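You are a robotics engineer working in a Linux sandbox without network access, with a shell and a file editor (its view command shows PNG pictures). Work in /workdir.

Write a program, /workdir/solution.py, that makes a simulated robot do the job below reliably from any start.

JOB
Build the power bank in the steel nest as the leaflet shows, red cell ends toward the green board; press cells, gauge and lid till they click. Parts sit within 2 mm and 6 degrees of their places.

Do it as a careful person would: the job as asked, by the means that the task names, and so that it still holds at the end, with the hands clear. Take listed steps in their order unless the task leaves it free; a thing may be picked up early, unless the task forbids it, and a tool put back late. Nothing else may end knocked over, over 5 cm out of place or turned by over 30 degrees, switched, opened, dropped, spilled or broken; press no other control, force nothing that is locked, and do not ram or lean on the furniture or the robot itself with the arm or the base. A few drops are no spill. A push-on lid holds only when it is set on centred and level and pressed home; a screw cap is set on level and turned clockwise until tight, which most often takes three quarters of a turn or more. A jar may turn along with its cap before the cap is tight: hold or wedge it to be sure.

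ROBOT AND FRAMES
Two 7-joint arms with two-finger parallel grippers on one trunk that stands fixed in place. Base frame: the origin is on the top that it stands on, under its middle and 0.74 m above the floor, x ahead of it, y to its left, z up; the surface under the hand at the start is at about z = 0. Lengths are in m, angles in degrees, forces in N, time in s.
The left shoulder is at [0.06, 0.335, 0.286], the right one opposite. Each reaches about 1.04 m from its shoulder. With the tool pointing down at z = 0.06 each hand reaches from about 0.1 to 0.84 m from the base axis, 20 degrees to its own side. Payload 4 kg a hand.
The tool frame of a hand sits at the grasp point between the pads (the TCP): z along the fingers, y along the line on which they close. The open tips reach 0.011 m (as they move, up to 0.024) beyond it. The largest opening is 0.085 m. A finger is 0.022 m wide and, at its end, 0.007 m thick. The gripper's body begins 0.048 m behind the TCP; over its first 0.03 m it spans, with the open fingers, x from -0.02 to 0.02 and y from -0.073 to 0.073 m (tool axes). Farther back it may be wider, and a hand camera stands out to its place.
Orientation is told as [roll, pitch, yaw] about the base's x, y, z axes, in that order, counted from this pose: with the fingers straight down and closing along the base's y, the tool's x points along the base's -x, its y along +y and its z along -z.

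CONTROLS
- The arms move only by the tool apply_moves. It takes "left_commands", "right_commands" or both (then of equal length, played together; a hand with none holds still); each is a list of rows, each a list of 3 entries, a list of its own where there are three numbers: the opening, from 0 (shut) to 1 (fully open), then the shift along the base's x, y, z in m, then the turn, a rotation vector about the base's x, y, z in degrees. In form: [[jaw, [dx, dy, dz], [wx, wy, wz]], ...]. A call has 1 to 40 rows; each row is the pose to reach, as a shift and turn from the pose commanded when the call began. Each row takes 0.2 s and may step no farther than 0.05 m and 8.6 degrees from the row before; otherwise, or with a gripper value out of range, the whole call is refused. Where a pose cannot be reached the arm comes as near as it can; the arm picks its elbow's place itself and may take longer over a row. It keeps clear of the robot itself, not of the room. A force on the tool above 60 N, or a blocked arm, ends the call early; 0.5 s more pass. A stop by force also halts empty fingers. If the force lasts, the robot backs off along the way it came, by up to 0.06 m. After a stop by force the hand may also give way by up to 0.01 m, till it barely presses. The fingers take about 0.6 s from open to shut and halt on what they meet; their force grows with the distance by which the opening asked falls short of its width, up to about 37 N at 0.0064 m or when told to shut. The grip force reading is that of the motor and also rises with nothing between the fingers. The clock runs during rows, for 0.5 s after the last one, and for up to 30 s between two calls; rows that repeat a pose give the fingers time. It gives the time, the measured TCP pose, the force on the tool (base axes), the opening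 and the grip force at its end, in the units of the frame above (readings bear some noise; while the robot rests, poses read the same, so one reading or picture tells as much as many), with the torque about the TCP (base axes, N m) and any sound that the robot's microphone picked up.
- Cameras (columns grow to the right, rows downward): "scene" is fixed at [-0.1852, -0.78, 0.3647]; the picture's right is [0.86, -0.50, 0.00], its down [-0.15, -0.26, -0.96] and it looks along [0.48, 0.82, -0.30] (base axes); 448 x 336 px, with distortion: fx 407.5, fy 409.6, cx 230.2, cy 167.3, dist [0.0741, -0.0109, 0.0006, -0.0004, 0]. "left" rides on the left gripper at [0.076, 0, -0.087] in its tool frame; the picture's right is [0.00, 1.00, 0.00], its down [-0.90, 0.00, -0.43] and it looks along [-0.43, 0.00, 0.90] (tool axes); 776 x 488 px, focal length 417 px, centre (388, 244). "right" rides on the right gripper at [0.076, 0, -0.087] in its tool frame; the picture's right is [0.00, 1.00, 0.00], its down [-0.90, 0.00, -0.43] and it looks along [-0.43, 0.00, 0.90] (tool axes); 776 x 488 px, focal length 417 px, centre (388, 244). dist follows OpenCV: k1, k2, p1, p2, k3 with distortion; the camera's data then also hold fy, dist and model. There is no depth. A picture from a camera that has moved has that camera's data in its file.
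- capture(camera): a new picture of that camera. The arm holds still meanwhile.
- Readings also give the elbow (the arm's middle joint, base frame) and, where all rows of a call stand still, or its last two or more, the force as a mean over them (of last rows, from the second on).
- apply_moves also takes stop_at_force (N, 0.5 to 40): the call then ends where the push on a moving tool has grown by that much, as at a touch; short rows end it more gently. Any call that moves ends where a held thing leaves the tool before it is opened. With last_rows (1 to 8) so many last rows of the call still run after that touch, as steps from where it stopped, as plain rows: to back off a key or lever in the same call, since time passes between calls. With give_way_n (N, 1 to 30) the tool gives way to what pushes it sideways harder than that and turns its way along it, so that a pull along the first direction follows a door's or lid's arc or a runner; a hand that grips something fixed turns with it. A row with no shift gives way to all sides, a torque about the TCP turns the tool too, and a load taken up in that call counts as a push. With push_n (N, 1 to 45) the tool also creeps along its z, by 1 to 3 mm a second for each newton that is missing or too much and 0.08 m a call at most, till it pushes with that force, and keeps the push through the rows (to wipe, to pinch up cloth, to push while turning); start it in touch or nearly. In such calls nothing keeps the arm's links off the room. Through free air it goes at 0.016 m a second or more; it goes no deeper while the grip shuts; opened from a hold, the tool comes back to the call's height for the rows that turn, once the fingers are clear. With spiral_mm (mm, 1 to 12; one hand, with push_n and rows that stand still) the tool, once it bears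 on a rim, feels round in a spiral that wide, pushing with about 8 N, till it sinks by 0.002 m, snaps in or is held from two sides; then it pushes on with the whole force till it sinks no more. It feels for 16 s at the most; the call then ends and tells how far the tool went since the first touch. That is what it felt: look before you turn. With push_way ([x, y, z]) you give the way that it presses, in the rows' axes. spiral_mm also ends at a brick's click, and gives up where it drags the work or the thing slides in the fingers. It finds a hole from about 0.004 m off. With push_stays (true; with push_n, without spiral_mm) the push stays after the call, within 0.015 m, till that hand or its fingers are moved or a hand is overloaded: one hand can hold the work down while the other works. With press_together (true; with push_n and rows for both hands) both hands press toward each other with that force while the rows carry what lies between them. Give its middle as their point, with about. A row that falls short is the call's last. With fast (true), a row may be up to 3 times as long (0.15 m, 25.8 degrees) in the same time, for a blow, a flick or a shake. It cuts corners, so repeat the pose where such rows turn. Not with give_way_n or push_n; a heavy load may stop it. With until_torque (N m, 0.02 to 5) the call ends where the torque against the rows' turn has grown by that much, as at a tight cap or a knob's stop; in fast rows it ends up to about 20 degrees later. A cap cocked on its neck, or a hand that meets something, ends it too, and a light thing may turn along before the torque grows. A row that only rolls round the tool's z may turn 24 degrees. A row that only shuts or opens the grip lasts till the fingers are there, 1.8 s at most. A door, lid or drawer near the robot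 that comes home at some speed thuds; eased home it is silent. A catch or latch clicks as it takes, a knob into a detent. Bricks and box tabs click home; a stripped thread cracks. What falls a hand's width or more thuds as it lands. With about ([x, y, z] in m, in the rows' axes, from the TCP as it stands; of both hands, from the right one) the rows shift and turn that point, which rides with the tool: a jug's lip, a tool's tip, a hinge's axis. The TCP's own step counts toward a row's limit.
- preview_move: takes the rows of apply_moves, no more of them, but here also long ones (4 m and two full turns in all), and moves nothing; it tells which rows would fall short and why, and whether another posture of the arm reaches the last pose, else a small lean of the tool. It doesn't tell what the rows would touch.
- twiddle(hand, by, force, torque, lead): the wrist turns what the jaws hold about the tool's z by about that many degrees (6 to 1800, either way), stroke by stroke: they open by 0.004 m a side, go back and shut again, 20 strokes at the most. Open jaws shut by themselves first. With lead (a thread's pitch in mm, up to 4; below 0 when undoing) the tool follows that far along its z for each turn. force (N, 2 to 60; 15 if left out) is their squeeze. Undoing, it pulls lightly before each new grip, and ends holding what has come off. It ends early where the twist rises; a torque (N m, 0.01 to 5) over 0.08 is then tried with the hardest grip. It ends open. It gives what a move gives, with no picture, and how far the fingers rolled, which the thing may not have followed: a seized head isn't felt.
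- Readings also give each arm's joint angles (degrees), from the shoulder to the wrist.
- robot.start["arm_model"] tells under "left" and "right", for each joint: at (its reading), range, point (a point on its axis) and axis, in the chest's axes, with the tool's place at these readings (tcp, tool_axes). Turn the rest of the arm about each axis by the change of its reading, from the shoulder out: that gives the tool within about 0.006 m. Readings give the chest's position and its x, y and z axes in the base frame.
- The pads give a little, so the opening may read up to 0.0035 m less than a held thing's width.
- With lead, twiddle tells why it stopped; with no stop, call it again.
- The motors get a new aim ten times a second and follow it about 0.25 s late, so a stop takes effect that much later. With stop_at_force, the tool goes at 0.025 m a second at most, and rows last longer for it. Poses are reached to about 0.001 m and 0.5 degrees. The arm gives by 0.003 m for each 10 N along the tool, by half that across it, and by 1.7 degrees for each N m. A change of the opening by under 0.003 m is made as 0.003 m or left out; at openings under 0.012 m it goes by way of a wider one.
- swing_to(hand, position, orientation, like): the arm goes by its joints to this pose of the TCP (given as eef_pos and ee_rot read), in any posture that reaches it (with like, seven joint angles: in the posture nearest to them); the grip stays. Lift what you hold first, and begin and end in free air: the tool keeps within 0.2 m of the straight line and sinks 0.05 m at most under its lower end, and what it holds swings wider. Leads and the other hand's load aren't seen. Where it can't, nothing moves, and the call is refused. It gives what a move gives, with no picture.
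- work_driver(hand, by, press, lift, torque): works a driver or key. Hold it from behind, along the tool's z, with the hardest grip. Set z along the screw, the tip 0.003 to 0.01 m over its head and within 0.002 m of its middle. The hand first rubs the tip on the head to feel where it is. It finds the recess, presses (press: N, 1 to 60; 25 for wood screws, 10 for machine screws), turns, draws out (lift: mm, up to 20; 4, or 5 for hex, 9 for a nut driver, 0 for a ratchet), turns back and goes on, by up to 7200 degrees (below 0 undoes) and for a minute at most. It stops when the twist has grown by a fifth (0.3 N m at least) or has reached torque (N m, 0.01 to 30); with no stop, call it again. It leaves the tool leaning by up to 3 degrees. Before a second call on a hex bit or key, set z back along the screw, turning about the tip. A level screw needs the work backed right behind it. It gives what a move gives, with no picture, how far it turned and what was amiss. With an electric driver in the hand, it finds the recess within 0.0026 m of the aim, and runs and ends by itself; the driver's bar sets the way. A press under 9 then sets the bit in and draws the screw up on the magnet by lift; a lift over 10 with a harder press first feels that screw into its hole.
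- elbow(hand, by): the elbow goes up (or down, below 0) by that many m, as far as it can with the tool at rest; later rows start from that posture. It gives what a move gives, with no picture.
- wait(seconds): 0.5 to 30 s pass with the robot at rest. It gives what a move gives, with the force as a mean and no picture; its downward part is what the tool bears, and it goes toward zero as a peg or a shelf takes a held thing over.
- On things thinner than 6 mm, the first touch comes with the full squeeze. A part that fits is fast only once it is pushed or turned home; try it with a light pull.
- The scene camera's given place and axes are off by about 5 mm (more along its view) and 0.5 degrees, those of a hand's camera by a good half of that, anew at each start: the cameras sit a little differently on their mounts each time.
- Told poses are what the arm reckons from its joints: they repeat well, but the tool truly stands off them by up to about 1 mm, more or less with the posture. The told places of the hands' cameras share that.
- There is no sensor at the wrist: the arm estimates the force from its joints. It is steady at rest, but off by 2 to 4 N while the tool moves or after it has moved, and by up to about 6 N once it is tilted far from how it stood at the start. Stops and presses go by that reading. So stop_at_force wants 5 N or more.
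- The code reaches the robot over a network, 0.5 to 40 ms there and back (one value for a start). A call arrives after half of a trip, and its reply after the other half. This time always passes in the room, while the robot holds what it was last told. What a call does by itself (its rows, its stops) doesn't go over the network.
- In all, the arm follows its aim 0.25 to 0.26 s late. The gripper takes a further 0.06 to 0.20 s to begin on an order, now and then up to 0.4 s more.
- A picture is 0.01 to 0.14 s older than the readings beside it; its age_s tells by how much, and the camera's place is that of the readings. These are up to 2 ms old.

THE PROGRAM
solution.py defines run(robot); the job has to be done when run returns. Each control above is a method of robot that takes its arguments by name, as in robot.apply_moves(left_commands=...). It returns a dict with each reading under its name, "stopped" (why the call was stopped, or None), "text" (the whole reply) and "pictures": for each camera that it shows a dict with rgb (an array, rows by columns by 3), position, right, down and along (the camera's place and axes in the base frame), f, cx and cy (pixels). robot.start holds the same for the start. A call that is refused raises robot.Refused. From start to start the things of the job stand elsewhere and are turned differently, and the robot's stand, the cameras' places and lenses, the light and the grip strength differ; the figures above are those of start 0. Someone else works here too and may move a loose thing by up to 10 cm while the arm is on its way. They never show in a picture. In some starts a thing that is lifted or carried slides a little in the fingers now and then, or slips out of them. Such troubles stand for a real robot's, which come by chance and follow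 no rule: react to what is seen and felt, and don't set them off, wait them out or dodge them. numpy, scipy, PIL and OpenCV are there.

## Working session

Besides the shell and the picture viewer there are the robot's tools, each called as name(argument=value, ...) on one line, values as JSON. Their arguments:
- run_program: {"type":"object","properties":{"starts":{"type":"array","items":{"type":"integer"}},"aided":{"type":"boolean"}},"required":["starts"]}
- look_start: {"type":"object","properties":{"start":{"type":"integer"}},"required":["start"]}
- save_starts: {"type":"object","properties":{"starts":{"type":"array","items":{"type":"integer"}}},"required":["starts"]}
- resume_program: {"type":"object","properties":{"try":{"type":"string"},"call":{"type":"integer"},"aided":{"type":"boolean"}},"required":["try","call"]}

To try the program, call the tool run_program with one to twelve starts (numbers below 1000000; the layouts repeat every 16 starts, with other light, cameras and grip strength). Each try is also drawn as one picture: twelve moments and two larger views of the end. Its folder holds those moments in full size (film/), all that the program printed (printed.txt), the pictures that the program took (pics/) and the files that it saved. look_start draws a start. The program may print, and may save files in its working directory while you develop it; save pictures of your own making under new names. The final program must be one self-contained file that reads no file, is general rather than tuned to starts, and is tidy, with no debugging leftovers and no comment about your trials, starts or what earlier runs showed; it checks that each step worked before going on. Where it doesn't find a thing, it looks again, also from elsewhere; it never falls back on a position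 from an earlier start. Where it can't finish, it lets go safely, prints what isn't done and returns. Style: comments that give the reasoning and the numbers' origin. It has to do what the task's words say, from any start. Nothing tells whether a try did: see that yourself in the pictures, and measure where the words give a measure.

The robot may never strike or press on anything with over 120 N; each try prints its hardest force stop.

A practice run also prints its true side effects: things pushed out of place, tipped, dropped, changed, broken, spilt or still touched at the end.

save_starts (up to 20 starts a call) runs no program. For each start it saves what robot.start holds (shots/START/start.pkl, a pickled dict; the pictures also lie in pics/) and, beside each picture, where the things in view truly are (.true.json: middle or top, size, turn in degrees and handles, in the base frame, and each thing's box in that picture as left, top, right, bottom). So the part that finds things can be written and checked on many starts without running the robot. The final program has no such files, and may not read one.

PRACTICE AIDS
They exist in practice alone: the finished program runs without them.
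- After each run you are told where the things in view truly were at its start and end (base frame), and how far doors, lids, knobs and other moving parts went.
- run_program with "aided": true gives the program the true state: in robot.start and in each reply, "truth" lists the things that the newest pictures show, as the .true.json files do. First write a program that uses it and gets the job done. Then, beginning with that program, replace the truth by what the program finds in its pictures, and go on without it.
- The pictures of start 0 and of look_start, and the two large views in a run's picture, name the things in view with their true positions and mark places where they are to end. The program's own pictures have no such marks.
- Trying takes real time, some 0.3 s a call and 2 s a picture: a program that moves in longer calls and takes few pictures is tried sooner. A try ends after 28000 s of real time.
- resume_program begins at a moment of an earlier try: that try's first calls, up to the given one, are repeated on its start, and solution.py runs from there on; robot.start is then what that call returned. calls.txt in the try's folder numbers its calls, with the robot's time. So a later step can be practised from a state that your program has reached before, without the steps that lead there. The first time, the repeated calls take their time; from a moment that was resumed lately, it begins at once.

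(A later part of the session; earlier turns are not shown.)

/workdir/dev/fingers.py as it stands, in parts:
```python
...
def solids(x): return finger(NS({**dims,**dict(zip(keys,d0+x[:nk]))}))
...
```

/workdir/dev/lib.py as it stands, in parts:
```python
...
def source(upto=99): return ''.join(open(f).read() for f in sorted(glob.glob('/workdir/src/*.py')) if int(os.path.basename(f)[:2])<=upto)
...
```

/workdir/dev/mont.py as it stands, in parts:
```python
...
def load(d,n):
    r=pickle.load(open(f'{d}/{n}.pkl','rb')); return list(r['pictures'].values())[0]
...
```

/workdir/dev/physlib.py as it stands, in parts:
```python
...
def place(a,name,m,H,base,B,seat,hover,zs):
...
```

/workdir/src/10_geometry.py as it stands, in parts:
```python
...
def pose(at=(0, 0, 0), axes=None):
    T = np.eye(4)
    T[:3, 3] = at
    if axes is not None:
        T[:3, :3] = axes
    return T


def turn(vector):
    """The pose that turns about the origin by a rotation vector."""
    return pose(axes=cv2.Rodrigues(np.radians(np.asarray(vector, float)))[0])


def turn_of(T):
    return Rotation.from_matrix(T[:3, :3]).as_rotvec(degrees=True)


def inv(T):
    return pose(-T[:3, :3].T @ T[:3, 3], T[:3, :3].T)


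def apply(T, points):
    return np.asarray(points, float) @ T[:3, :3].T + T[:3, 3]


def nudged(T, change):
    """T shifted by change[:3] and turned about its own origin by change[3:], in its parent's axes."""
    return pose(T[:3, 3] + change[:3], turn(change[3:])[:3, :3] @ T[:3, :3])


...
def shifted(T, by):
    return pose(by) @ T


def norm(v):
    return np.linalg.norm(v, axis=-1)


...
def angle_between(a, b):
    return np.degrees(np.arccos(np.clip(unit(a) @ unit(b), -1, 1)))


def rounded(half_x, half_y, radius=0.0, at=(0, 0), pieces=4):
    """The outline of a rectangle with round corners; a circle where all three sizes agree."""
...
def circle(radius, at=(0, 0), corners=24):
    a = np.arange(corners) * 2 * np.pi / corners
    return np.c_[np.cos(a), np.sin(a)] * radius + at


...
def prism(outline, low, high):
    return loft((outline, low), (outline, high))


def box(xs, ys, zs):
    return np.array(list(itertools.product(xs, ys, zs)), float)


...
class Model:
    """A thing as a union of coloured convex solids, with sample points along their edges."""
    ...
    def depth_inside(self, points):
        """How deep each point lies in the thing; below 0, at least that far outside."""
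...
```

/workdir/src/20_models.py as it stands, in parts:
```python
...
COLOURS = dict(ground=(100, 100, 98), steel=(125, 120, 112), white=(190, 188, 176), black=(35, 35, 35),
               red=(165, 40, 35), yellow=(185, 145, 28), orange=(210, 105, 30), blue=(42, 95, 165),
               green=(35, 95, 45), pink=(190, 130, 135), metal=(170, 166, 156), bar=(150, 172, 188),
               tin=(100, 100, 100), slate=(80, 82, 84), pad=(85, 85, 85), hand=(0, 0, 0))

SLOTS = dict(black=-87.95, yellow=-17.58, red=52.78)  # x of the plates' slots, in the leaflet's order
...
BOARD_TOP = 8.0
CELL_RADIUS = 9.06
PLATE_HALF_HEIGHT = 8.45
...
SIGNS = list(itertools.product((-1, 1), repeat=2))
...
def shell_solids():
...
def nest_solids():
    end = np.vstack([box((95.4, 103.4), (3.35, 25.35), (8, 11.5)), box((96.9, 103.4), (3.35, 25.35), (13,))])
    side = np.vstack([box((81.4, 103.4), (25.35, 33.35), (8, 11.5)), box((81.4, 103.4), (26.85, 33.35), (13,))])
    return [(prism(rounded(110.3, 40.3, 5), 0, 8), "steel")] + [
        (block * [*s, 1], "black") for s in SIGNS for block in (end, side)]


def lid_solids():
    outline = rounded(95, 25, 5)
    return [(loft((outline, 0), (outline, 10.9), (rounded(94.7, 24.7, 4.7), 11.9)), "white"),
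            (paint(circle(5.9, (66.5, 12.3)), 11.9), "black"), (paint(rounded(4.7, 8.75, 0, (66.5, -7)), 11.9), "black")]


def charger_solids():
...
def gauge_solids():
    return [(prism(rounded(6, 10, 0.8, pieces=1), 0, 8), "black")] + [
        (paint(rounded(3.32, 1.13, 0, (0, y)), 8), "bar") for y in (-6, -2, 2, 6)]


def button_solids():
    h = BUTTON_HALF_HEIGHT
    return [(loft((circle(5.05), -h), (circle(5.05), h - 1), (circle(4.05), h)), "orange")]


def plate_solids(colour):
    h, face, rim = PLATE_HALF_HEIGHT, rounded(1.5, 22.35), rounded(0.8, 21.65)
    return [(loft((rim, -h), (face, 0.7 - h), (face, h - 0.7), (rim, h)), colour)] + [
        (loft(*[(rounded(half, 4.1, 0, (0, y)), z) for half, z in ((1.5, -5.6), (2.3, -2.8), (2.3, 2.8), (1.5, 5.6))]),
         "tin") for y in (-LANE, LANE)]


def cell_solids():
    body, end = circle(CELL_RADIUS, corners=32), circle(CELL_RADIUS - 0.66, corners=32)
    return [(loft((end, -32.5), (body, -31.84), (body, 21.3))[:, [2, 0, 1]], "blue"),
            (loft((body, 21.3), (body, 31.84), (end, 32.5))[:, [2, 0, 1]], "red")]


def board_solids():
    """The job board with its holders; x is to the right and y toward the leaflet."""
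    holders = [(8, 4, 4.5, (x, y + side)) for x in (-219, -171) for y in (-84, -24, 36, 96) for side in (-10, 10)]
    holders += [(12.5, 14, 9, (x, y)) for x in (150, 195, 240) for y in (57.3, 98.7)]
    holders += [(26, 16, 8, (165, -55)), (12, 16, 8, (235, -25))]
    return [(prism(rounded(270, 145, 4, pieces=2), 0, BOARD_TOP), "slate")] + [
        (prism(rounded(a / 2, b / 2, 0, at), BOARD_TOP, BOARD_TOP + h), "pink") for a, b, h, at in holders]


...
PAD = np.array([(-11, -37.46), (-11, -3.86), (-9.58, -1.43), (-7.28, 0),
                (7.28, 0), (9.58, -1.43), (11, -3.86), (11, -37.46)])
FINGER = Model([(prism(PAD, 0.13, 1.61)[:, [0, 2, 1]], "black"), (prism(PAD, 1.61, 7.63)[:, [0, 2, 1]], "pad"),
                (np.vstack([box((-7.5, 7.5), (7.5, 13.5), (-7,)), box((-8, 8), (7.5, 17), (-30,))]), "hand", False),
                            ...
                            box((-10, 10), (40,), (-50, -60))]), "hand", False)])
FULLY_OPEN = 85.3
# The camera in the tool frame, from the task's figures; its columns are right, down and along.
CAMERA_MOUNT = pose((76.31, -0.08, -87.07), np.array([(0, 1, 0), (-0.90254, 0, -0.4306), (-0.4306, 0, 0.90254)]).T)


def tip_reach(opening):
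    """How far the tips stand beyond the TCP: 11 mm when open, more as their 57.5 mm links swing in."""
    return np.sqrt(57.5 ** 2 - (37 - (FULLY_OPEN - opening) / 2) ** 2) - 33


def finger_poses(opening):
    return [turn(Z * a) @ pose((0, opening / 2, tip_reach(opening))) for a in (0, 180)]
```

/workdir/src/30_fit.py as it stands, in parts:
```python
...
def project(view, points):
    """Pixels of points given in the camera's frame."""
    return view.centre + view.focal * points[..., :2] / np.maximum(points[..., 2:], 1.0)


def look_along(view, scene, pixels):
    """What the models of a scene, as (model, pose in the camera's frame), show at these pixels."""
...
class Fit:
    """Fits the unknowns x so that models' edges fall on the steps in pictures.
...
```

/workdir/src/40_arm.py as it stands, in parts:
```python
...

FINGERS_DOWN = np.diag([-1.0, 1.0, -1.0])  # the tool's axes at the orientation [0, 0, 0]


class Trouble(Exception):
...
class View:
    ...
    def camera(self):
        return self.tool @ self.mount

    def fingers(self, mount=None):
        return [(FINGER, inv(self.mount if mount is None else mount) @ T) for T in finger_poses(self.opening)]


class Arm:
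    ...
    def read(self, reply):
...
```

View /workdir/pics/m.png

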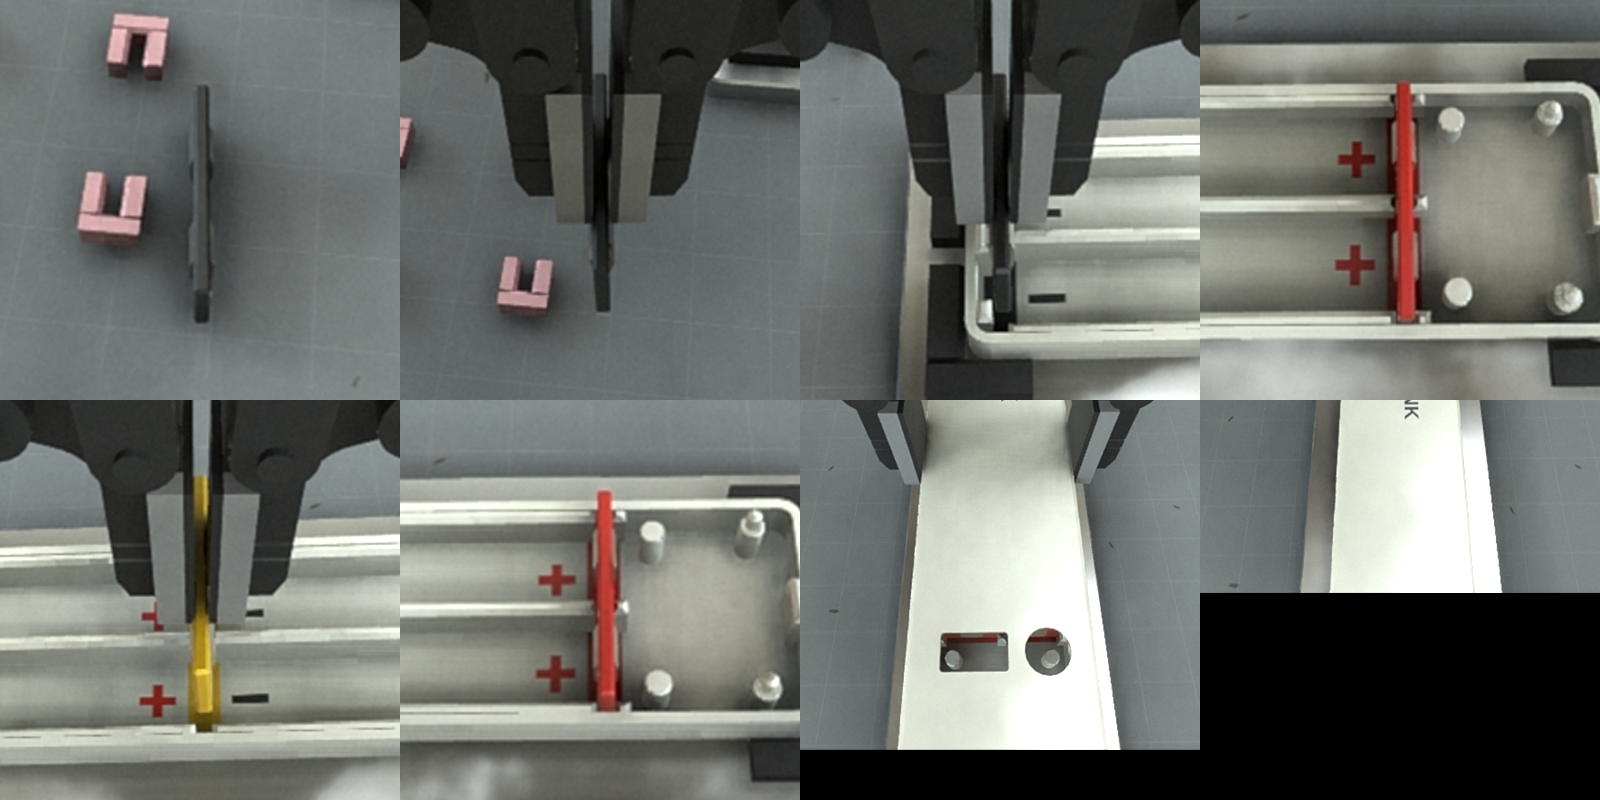

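```bash
cd /workdir; export OMP_NUM_THREADS=1
python3 - <<'E'
s=open('/workdir/src/20_models.py').read()
s=s.replace("slate=(80, 82, 84)","slate=(60, 62, 64)")
s=s.replace("holders += [(26, 16, 8, (165, -55)), (12, 16, 8, (235, -25))]","holders += [(28, 18, 8, (165, -55)), (8, 16, 8, (235, -25))]")
a=s.index("FINGER = Model("); b=s.index("FULLY_OPEN")
s=s[:a]+'''PAD_SOLIDS = [(prism(PAD, 0.13, 1.61)[:, [0, 2, 1]], "black"), (prism(PAD, 1.61, 7.63)[:, [0, 2, 1]], "pad")]
LINKS = [np.vstack([box((-7.5, 7.5), (7.5, 13.5), (-7,)), box((-8, 8), (7.5, 17), (-30,))]),
         np.vstack([box((-19, 19), (4, 24), (-39, -60)), box((-19, 19), (10, 20), (-34,)),
                    box((-10, 10), (38,), (-50, -60))])]
FINGER = Model(PAD_SOLIDS + [(link, "hand", False) for link in LINKS])  # as the camera sees it
FINGER_BULK = Model([(prism(PAD, 0.13, 7.63)[:, [0, 2, 1]], "pad")] + [(link, "hand") for link in LINKS], 1.5)
'''+s[b:]
s=s.replace('''def tip_reach(opening):''','''# The gripper's body (the task's figures, then generously), the wrist and the camera's housing.
HAND_BULK = Model([(corners, "hand") for corners in (
    box((-20, 20), (-73, 73), (-48, -78)), prism(rounded(40, 62, 25, pieces=2), -78, -140),
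    prism(circle(50, corners=12), -140, -350), apply(CAMERA_MOUNT, box((-24, 24), (-24, 24), (2, -28))),
    box((30, 85), (-24, 24), (-100, -150)))], 8)


def tip_reach(opening):''')
s+='''

def hand_bulk(tool, opening):
    return [(FINGER_BULK, tool @ T) for T in finger_poses(opening)] + [(HAND_BULK, tool)]
'''
s=s.replace("0.90254)]).T)\n\n\n# The gripper's body","0.90254)]).T)\n# The gripper's body")
open('/workdir/src/20_models.py','w').write(s)
s=open('/workdir/src/40_arm.py').read()
s=s.replace('''FINGERS_DOWN = np.diag([-1.0, 1.0, -1.0])  # the tool's axes at the orientation [0, 0, 0]

''','')
open('/workdir/src/40_arm.py','w').write(s)
s=open('/workdir/src/20_models.py').read()
s=s.replace("FULLY_OPEN = 85.3\n","FULLY_OPEN = 85.3\nFINGERS_DOWN = np.diag([-1.0, 1.0, -1.0])  # the tool's axes at the orientation [0, 0, 0]\n")
open('/workdir/src/20_models.py','w').write(s)
E
cat > src/25_kinds.py <<'E'


# --------------------------------------------------------------------- parts

class Grip:
    """A hold on a part: the tool's pose in the part's frame and the width between the pads."""

    def __init__(self, tips, yaw, width, tilt=0.0, penalty=0.0):
        """tips is the point midway between the fingertips; at yaw 0 they close along the part's y."""
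        self.tool = pose(tips) @ turn(Z * yaw) @ turn(Y * tilt) @ pose(Z * tip_reach(width), FINGERS_DOWN)
        self.width, self.penalty = width, penalty


def grips(yaw, width, heights, offsets=(0,), tilts=(0,)):
    """Holds from above with the camera on either side. Later heights, offsets and tilts are second choices."""
    along = apply(turn(Z * yaw), X)
    return [Grip(along * offset + Z * height, yaw + side, width, tilt, 2 * i + 2 * (j > 0) + 4 * (k > 0))
            for i, height in enumerate(heights) for j, offset in enumerate(offsets)
            for k, tilt in enumerate(tilts) for side in (0, 180)]


class Kind:
    """A sort of thing: its shape, how it shows and lies, and how it is handled.

    colour: that of the patch by which it is found.
    rests: the turns in which it can lie; the first is the right way up.
    twins, axis: the turns that leave it the same; any turn about the axis does.
    holds: the grips with which it is fitted; pinches: (yaw, width) of those that can turn it over.
    drop: how far above its seat it may be let go and still be led there by slot, pins or rim.
    top: the point on it that is pressed; clicks: whether it has a catch.
    """

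    def __init__(self, name, solids, step=1.0, colour=None, rests=((0, 0, 0),), twins=(), axis=None,
                 holds=(), pinches=(), drop=1.0, top=None, clicks=False):
        self.name, self.model, self.colour = name, Model(solids, step), colour
        self.patch = np.vstack([s[0] for s in solids if s[1] == colour] or [self.model.corners])
        self.patch = self.patch[ConvexHull(self.patch).vertices]
        self.rests, self.twins = [turn(r) for r in rests], [np.eye(4)] + [turn(t) for t in twins]
        self.axis, self.holds, self.pinches = axis, holds, pinches
        self.drop, self.top, self.clicks = drop, top, clicks

    def alike(self, T):
        """The poses that put the part in the same place as T."""
        if self.axis is None:
            return [T @ twin for twin in self.twins]
        up = T[2, :3]
        if abs(up @ self.axis) > 0.8:
            return [T @ turn(self.axis * a) for a in range(0, 360, 15)]
        side = X if self.axis is Z else Z
        return [T @ turn(self.axis * np.degrees(np.arctan2(np.cross(side, up) @ self.axis, side @ up)))]

    def difference(self, A, B):
        """The distance and the least angle between two poses of the part."""
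        if self.axis is None:
            angle = min(norm(turn_of(inv(A) @ B @ twin)) for twin in self.twins)
        else:
            angle = angle_between(A[:3, :3] @ self.axis, B[:3, :3] @ self.axis)
        return norm(A[:3, 3] - B[:3, 3]), angle


# Tip heights: the pads ride up off a part unless they cover about 4 mm of it, and they have to
# stay above the rim, the ribs and the parts that are already in. The shell and the lid are taken
# low down, a cell 2 mm under its axis, the charger board by its edges, which stand out over its
# pedestal. The gauge's pads go between the USB sockets and the red plate, so 1.35 mm off its middle.
SHELL = Kind("shell", shell_solids(), 2, "white", holds=grips(0, 50, (2.5, 5), (0, -20, 20), (0, -8, 8)))
LID = Kind("lid", lid_solids(), 2, "white", holds=grips(0, 50, (2.5, 4, 5.5), (0, -20, 20)),
           drop=3.0, top=(0, 0, 11.9), clicks=True)
PLATES = {colour: Kind(colour + " plate", plate_solids(colour), 1, colour,
                       rests=[Y * a for a in (0, 90, 62)] + [X * 90], twins=[X * 180, Y * 180, Z * 180],
                       holds=grips(90, 3, (2.5, 3.8), (0, -4, 4, -12, 12)), pinches=[(0, 44.7)],
                       drop=3.5, top=(0, 0, PLATE_HALF_HEIGHT)) for colour in SLOTS}
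CELL = Kind("cell", cell_solids(), 1.5, "blue", rests=[Y * a for a in (0, 90, -90)], axis=X,
            holds=grips(0, 2 * CELL_RADIUS, (-2.2,), (0, -10, 10), (0, -10, 10)), pinches=[(0, 2 * CELL_RADIUS)],
            drop=13.0, top=(0, 0, CELL_RADIUS), clicks=True)
CHARGER = Kind("charger board", charger_solids(), 1, "green", rests=[Y * a for a in (0, 90, 180)],
               holds=grips(0, 41.9, (-2.4, -1.4, 0.3), (0, 3)), pinches=[(0, 41.9)], drop=3.2, top=(6, 0, 7.85))
GAUGE = Kind("gauge", gauge_solids(), 0.8, "black", rests=[Y * a for a in (0, 90, 180)] + [X * 90], twins=[Z * 180],
             holds=grips(0, 20, (3.2,), (-1.35,)), pinches=[(0, 20), (90, 12)], drop=2.2, top=(0, 0, 8), clicks=True)
BUTTON = Kind("button", button_solids(), 0.8, "orange", rests=[Y * a for a in (0, 90, 180)], axis=Z,
              holds=grips(90, 10.1, (0.8,), (2.5,)), pinches=[(0, 10.1)], drop=1.6)
LOOSE = [SHELL, LID, CELL, CHARGER, PLATES["red"], PLATES["yellow"], BUTTON, PLATES["black"], GAUGE]

NEST = Kind("nest", nest_solids(), 2, twins=[Z * 180])
BOARD = Kind("job board", board_solids(), 3)
# In the board's frame: the table, and the leaflet, which leans back behind the board, with room for
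# its standing up to 30 mm to either side.
TABLE = Kind("table", [(box((-900, 900), (-600, 420), (-30, 0)), "ground")], 500)
LEAFLET = Kind("leaflet", [(np.vstack([box((-242, 242), (162, 400), (0, 6)), box((-242, 242), (318, 400), (270,))]),
                            "hand")], 8)
# In the base frame: the arms' feet and the post between them with its bracket.
STAND = Kind("stand", [(prism(circle(52, (60, y), 12), 0, 340), "hand") for y in (-335, 335)]
             + [(box((-60, 90), (-55, 55), (0, 115)), "hand"), (box((-40, 40), (-40, 40), (0, 700)), "hand")], 8)


class Thing:
    def __init__(self, kind, T):
        self.kind, self.T = kind, T
        self.base = None  # what it has been fitted to

    @property
    def body(self):
        return self.kind.model, self.T

    @property
    def corners(self):
        return apply(self.T, self.kind.model.corners)
E
cat > src/50_find.py <<'E'


# ------------------------------------------------------------ finding things

# Hue (degrees) and the least saturation of the painted parts, after white balance.
HUES = dict(red=(-18, 13, 0.5), orange=(13, 35, 0.45), yellow=(35, 65, 0.42), green=(80, 175, 0.25),
            blue=(195, 240, 0.42), pink=(-35, 14, 0.17))
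WAYS = circle(1)
SPINS = np.array([turn(Z * a)[:3, :3] for a in range(0, 360, 5)])
# A part that is there shows 0.45 to 0.9 of its edges, one that isn't under 0.3.
SEEN = 0.36


def patches(view, colour):
    """The convex outlines of a picture's patches of one colour. Black and white are cut at several levels."""
    rgb = cv2.GaussianBlur(view.rgb, (0, 0), 0.7) + 2
    grey = rgb.mean(2)
    if colour == "white":
        masks = [grey > level for level in np.geomspace(np.percentile(grey, 35), np.percentile(grey, 99), 12)]
    elif colour == "black":
        size = int(32 * view.focal / view.camera[2, 3]) | 1  # wider than any black part
        around = cv2.morphologyEx(cv2.medianBlur(grey, 5), cv2.MORPH_CLOSE, np.ones((size, size)))
        masks = [grey < ratio * around for ratio in (0.76, 0.66, 0.56, 0.45)]
    else:
        cast = np.median((rgb / grey[..., None])[::8, ::8], axis=(0, 1))  # most of any picture is grey
        hue, saturation, _ = cv2.split(cv2.cvtColor((rgb / cast).astype(np.float32), cv2.COLOR_RGB2HSV))
        low, high, least = HUES[colour]
        tinted = ((hue - low) % 360 < high - low) & (grey > 14)
        masks = [tinted & (saturation > least * factor) for factor in ((1,) if colour == "pink" else (1, 1.3))]
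    outlines = []
    for mask in masks:
        mask = cv2.morphologyEx(mask.astype(np.uint8), cv2.MORPH_OPEN if colour == "white" else cv2.MORPH_CLOSE,
                                np.ones((3, 3)))
        contours = cv2.findContours(mask, cv2.RETR_LIST, cv2.CHAIN_APPROX_SIMPLE)[0]
        outlines += [cv2.convexHull(c)[:, 0].astype(float) for c in contours if cv2.contourArea(c, True) < -6]
    return outlines


def on_level(view, pixels, z):
    """Where the rays through these pixels meet a level; rays near the horizon end 1 m away."""
    pixels = np.asarray(pixels, float)
    rays = np.append((pixels - view.centre) / view.focal, np.ones_like(pixels[..., :1]), -1) @ view.camera[:3, :3].T
    return view.camera[:3, 3] + rays * np.minimum((view.camera[2, 3] - z) / np.maximum(-rays[..., 2:], 0.01), 1000)


def guesses(view, kind, outline, floor):
    """The (misfit, pose) at which a part that rests on the floor would have this outline.

    Outlines are compared by how far they reach in 24 directions, which also tells the shift between them.
    """
    reach = (outline @ WAYS.T).max(0) + 0.5
    middle = 2 * reach @ WAYS / len(WAYS)
    size = np.ptp(kind.patch, axis=0).max()
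    found = []
    for rest in kind.rests:
        corners = apply(rest, kind.patch)
        centre = (corners.min(0) + corners.max(0)) / 2
        level = floor - apply(rest, kind.model.corners)[:, 2].min() + centre[2]
        spot = on_level(view, middle, level)
        seen = apply(inv(view.camera), spot + (corners - centre) @ SPINS.transpose(0, 2, 1))
        excess = reach - (project(view, seen) @ WAYS.T).max(1)
        shift = 2 * excess @ WAYS / len(WAYS)
        misfit = np.sqrt(((excess - shift @ WAYS.T) ** 2).mean(1)) * seen[..., 2].mean() / view.focal
        misfit /= 1.2 + 0.035 * size  # what blur, a lean and a wrong floor can add
        for k in np.flatnonzero((misfit < 1) & (misfit <= np.roll(misfit, 1)) & (misfit <= np.roll(misfit, -1))):
            at = on_level(view, middle + shift[k], level) - SPINS[k] @ centre
            found.append((misfit[k], pose(at, SPINS[k]) @ rest))
    return found


def constellation(marks, spots, slack):
    """The level pose that puts the most of a thing's marks on the spots, or None; both are (x, y) lists."""
    marks, spots = [np.reshape(p, (-1, 2)) @ [1, 1j] for p in (marks, spots)]
    best, most = None, 2.0
    for a, b in itertools.combinations(marks, 2):
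        if abs(a - b) > 40:
            for i, j in np.argwhere(np.abs(np.abs(spots[:, None] - spots) - abs(a - b)) < slack):
                spin = np.exp(1j * np.angle((spots[j] - spots[i]) / (b - a)))
                origin = (spots[i] + spots[j] - spin * (a + b)) / 2
                gaps = np.abs((origin + spin * marks)[:, None] - spots).min(1)
                score = np.exp(-0.5 * (gaps / slack) ** 2).sum()
                if score > most:
                    best, most = pose((origin.real, origin.imag, 0)) @ turn(Z * np.angle(spin, deg=True)), score
    return best


class World:
    """What is known of the things on the table."""

    def __init__(self):
        self.things = [Thing(STAND, np.eye(4))]
        self.board = self.nest = None

    def add(self, kind, T):
        self.things.append(Thing(kind, T))
        return self.things[-1]

    def loose(self, kind):
        return [t for t in self.things if t.kind is kind and t.base is None]

    def carry_along(self, thing, T):
        """Gives a thing a new pose, and with it all that has been fitted to it."""
        for other in self.things:
            if other.base is thing:
                self.carry_along(other, T @ inv(thing.T) @ other.T)
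        thing.T = T

    def floor(self, point):
        """The height of the table, the board or the assembly under a point."""
        drops = [t.kind.model.cast(apply(inv(t.T), (*point[:2], 100)), -t.T[2:3, :3])[0][0]
                 for t in self.things if t.kind in (TABLE, BOARD, NEST) or t.base is not None]
        return 100 - min(drops + [102])

    def clearance(self, bodies, but=(), only=None):
        """The least gap between some bodies and the things, up to 12 mm; below 0 where they overlap."""
        gap = 12.0
        for thing in self.things:
            if thing in but or (only is not None and thing.kind not in only):
                continue
            shape = thing.kind.model
            for model, T in bodies:
                there = inv(thing.T) @ T
                corners = apply(there, model.corners)
                if np.maximum(shape.low - corners.max(0), corners.min(0) - shape.high).max() < gap:
                    gap = min(gap, -shape.depth_inside(apply(there, model.points)).max(),
                              -model.depth_inside(apply(inv(there), shape.points)).max())
        return gap

    def hiding(self, T, but):
        """The things round a place that may hide part of what lies there."""
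        return [t.body for t in self.things if t not in but and (t.kind in LOOSE or t.kind is NEST)
                and (norm(t.T[:3, 3] - T[:3, 3]) < 60 + t.kind.model.high.max() or t.base is not None)]

    def measure(self, views, kind, T, spread, but=(), reach=16):
        """Fits a thing near the pose T to pictures; spread is in mm and degrees about the base's axes."""
        others = self.hiding(T, but) if kind is not BOARD else [t.body for t in self.things if t.kind in LOOSE]
        scenes = [(v, inv(v.camera), v.fingers() + [(m, inv(v.camera) @ P) for m, P in others]) for v in views]
        fit = Fit(lambda x: [(v, kind.model, seen @ nudged(T, x), scene) for v, seen, scene in scenes],
                  spread, (reach, 5, 3), search=400)
        fit.T = nudged(T, fit.x)
        return fit

    def spots(self, views, colour, z, sizes):
        """The middles of the patches of one colour and of about these sizes, as if they lay at that height."""
        found = []
        for view in views:
            for outline in patches(view, colour):
                (x, y), radius = cv2.minEnclosingCircle(on_level(view, outline, z)[:, :2].astype(np.float32))
                if sizes[0] < 2 * radius < sizes[1] and all(norm(np.subtract(p, (x, y))) > 5 for p in found):
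                    found.append((x, y))
        return found

    def find_board(self, views):
        """The pattern of the pink holders tells where the board is and which way it faces."""
        marks = [s[:, :2].mean(0) for s in BOARD.model.solids[1:]]
        T = constellation(marks, self.spots(views, "pink", BOARD_TOP + 6, (5, 34)), 3.5)
        if T is not None:
            fit = self.measure(views, BOARD, T, (2, 2, 1.5, 0.1, 0.1, 0.7), reach=10)
            if fit.share > SEEN and fit.length > 500:
                self.board = self.add(BOARD, fit.T)
                self.add(TABLE, fit.T)
                self.add(LEAFLET, fit.T)

    def find_nest(self, views):
        """The nest belongs near the board's middle; elsewhere its four black corners give it away."""
        home = self.board.T @ pose((0, -8, BOARD_TOP))
        corners = constellation(np.multiply(SIGNS, (92.4, 18.4)),
                                self.spots(views, "black", home[2, 3] + 11, (28, 48)), 4.0)
        tried = [home] + ([] if corners is None else [shifted(corners, Z * home[2, 3])])
        fit = max((self.measure(views, NEST, T, (3, 3, 1, 0.2, 0.2, 1.5), [self.nest]) for T in tried),
                  key=lambda f: f.share)
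        if fit.share > 0.45 and fit.length > 300:
            T = max(NEST.alike(fit.T), key=lambda T: T[:3, 0] @ (self.nest or self.board).T[:3, 0])
            self.nest = self.nest or self.add(NEST, T)
            self.carry_along(self.nest, T)
            return True
        return False

    def explained(self, view, outline, colour, but, thorough):
        """Whether a patch belongs to something known. A thorough search also looks on top of known things."""
        pixels = outline.mean(0) + np.multiply.outer((0.3, 0.7), outline - outline.mean(0)).reshape(-1, 2)
        scene = view.fingers() + [(t.kind.model, inv(view.camera) @ t.T) for t in self.things
                                  if t not in but and t.kind not in (TABLE, BOARD)]
        depth, shown, _ = look_along(view, scene, pixels)
        known = np.isfinite(depth)
        if thorough:
            known &= (shown == COLOURS[colour]).all(1) | (shown == COLOURS["hand"]).all(1)
        return known.mean() > 0.55

    def candidates(self, view, kind, but=(), thorough=False):
        """The likeliest poses of parts of one kind that a picture shows, apart from the known ones."""
        size = np.ptp(kind.patch, axis=0).max()
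        found = []
        for outline in patches(view, kind.colour):
            flat = on_level(view, outline, 15)
            if 0.3 * size < norm(np.ptp(flat, axis=0)) < 2 * size + 15:
                tried = guesses(view, kind, outline, self.floor(flat.mean(0)))
                if tried and not self.explained(view, outline, kind.colour, but, thorough):
                    found += tried
        poses = []
        for _, T in sorted(found, key=lambda guess: guess[0]):
            gaps = [kind.difference(T, P) for P in poses]
            if not any(d < 6 and a < 20 for d, a in gaps) and sum(d < 0.4 * size + 6 for d, _ in gaps) < 6:
                poses.append(T)
        return poses

    def best_fits(self, views, kind, poses, but=()):
        """Fits each pose and keeps the best of those that are well seen and rest on something, for each place."""
        tilt = 3 if kind is SHELL else 6
        fits = [self.measure(views, kind, T, (2, 2, 2.5, tilt, tilt, 3), but) for T in poses]
        kept = []
        for fit in sorted(fits, key=lambda f: -f.share):
            corners = apply(fit.T, kind.model.corners)
            lowest = corners[corners[:, 2].argmin()]
            if (fit.share > SEEN and fit.length > 25 and -5 < lowest[2] - self.board.T[2, 3] < 45
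                    and all(norm(fit.T[:3, 3] - k.T[:3, 3]) > 16 for k in kept)):
                kept.append(fit)
        return kept

    def notice(self, view, kinds=LOOSE, thorough=False):
        """Enters the loose parts that a picture shows at new places."""
        for kind in kinds:
            if kind is CELL or not any(t.kind is kind and t.base is not None for t in self.things):
                fits = self.best_fits([view], kind, self.candidates(view, kind, thorough=thorough))
                for fit in fits:
                    self.add(kind, fit.T).fit = fit
E
cat > dev/t2.py <<'E'
exec(open('/workdir/dev/lib.py').read()); exec(source(50))
E
time python3 dev/t2.py; python3 - <<'E'
import cv2,pickle,numpy as np
ims=[list(pickle.load(open(f'/workdir/runs/008_start2/{n}.pkl','rb'))['pictures'].values())[0] for n in ('wallL',)]
p=ims[0]; print(p['position'],p['along'],p['down']); cv2.imwrite('/workdir/pics/m.png',p['rgb'][...,::-1])
E
```

```text
[0.3616 0.148  0.3862] [-0.0062  0.7133 -0.7008] [0.0031 0.7008 0.7133]
real	0m1.562s
user	0m0.830s
sys	0m0.159s
```

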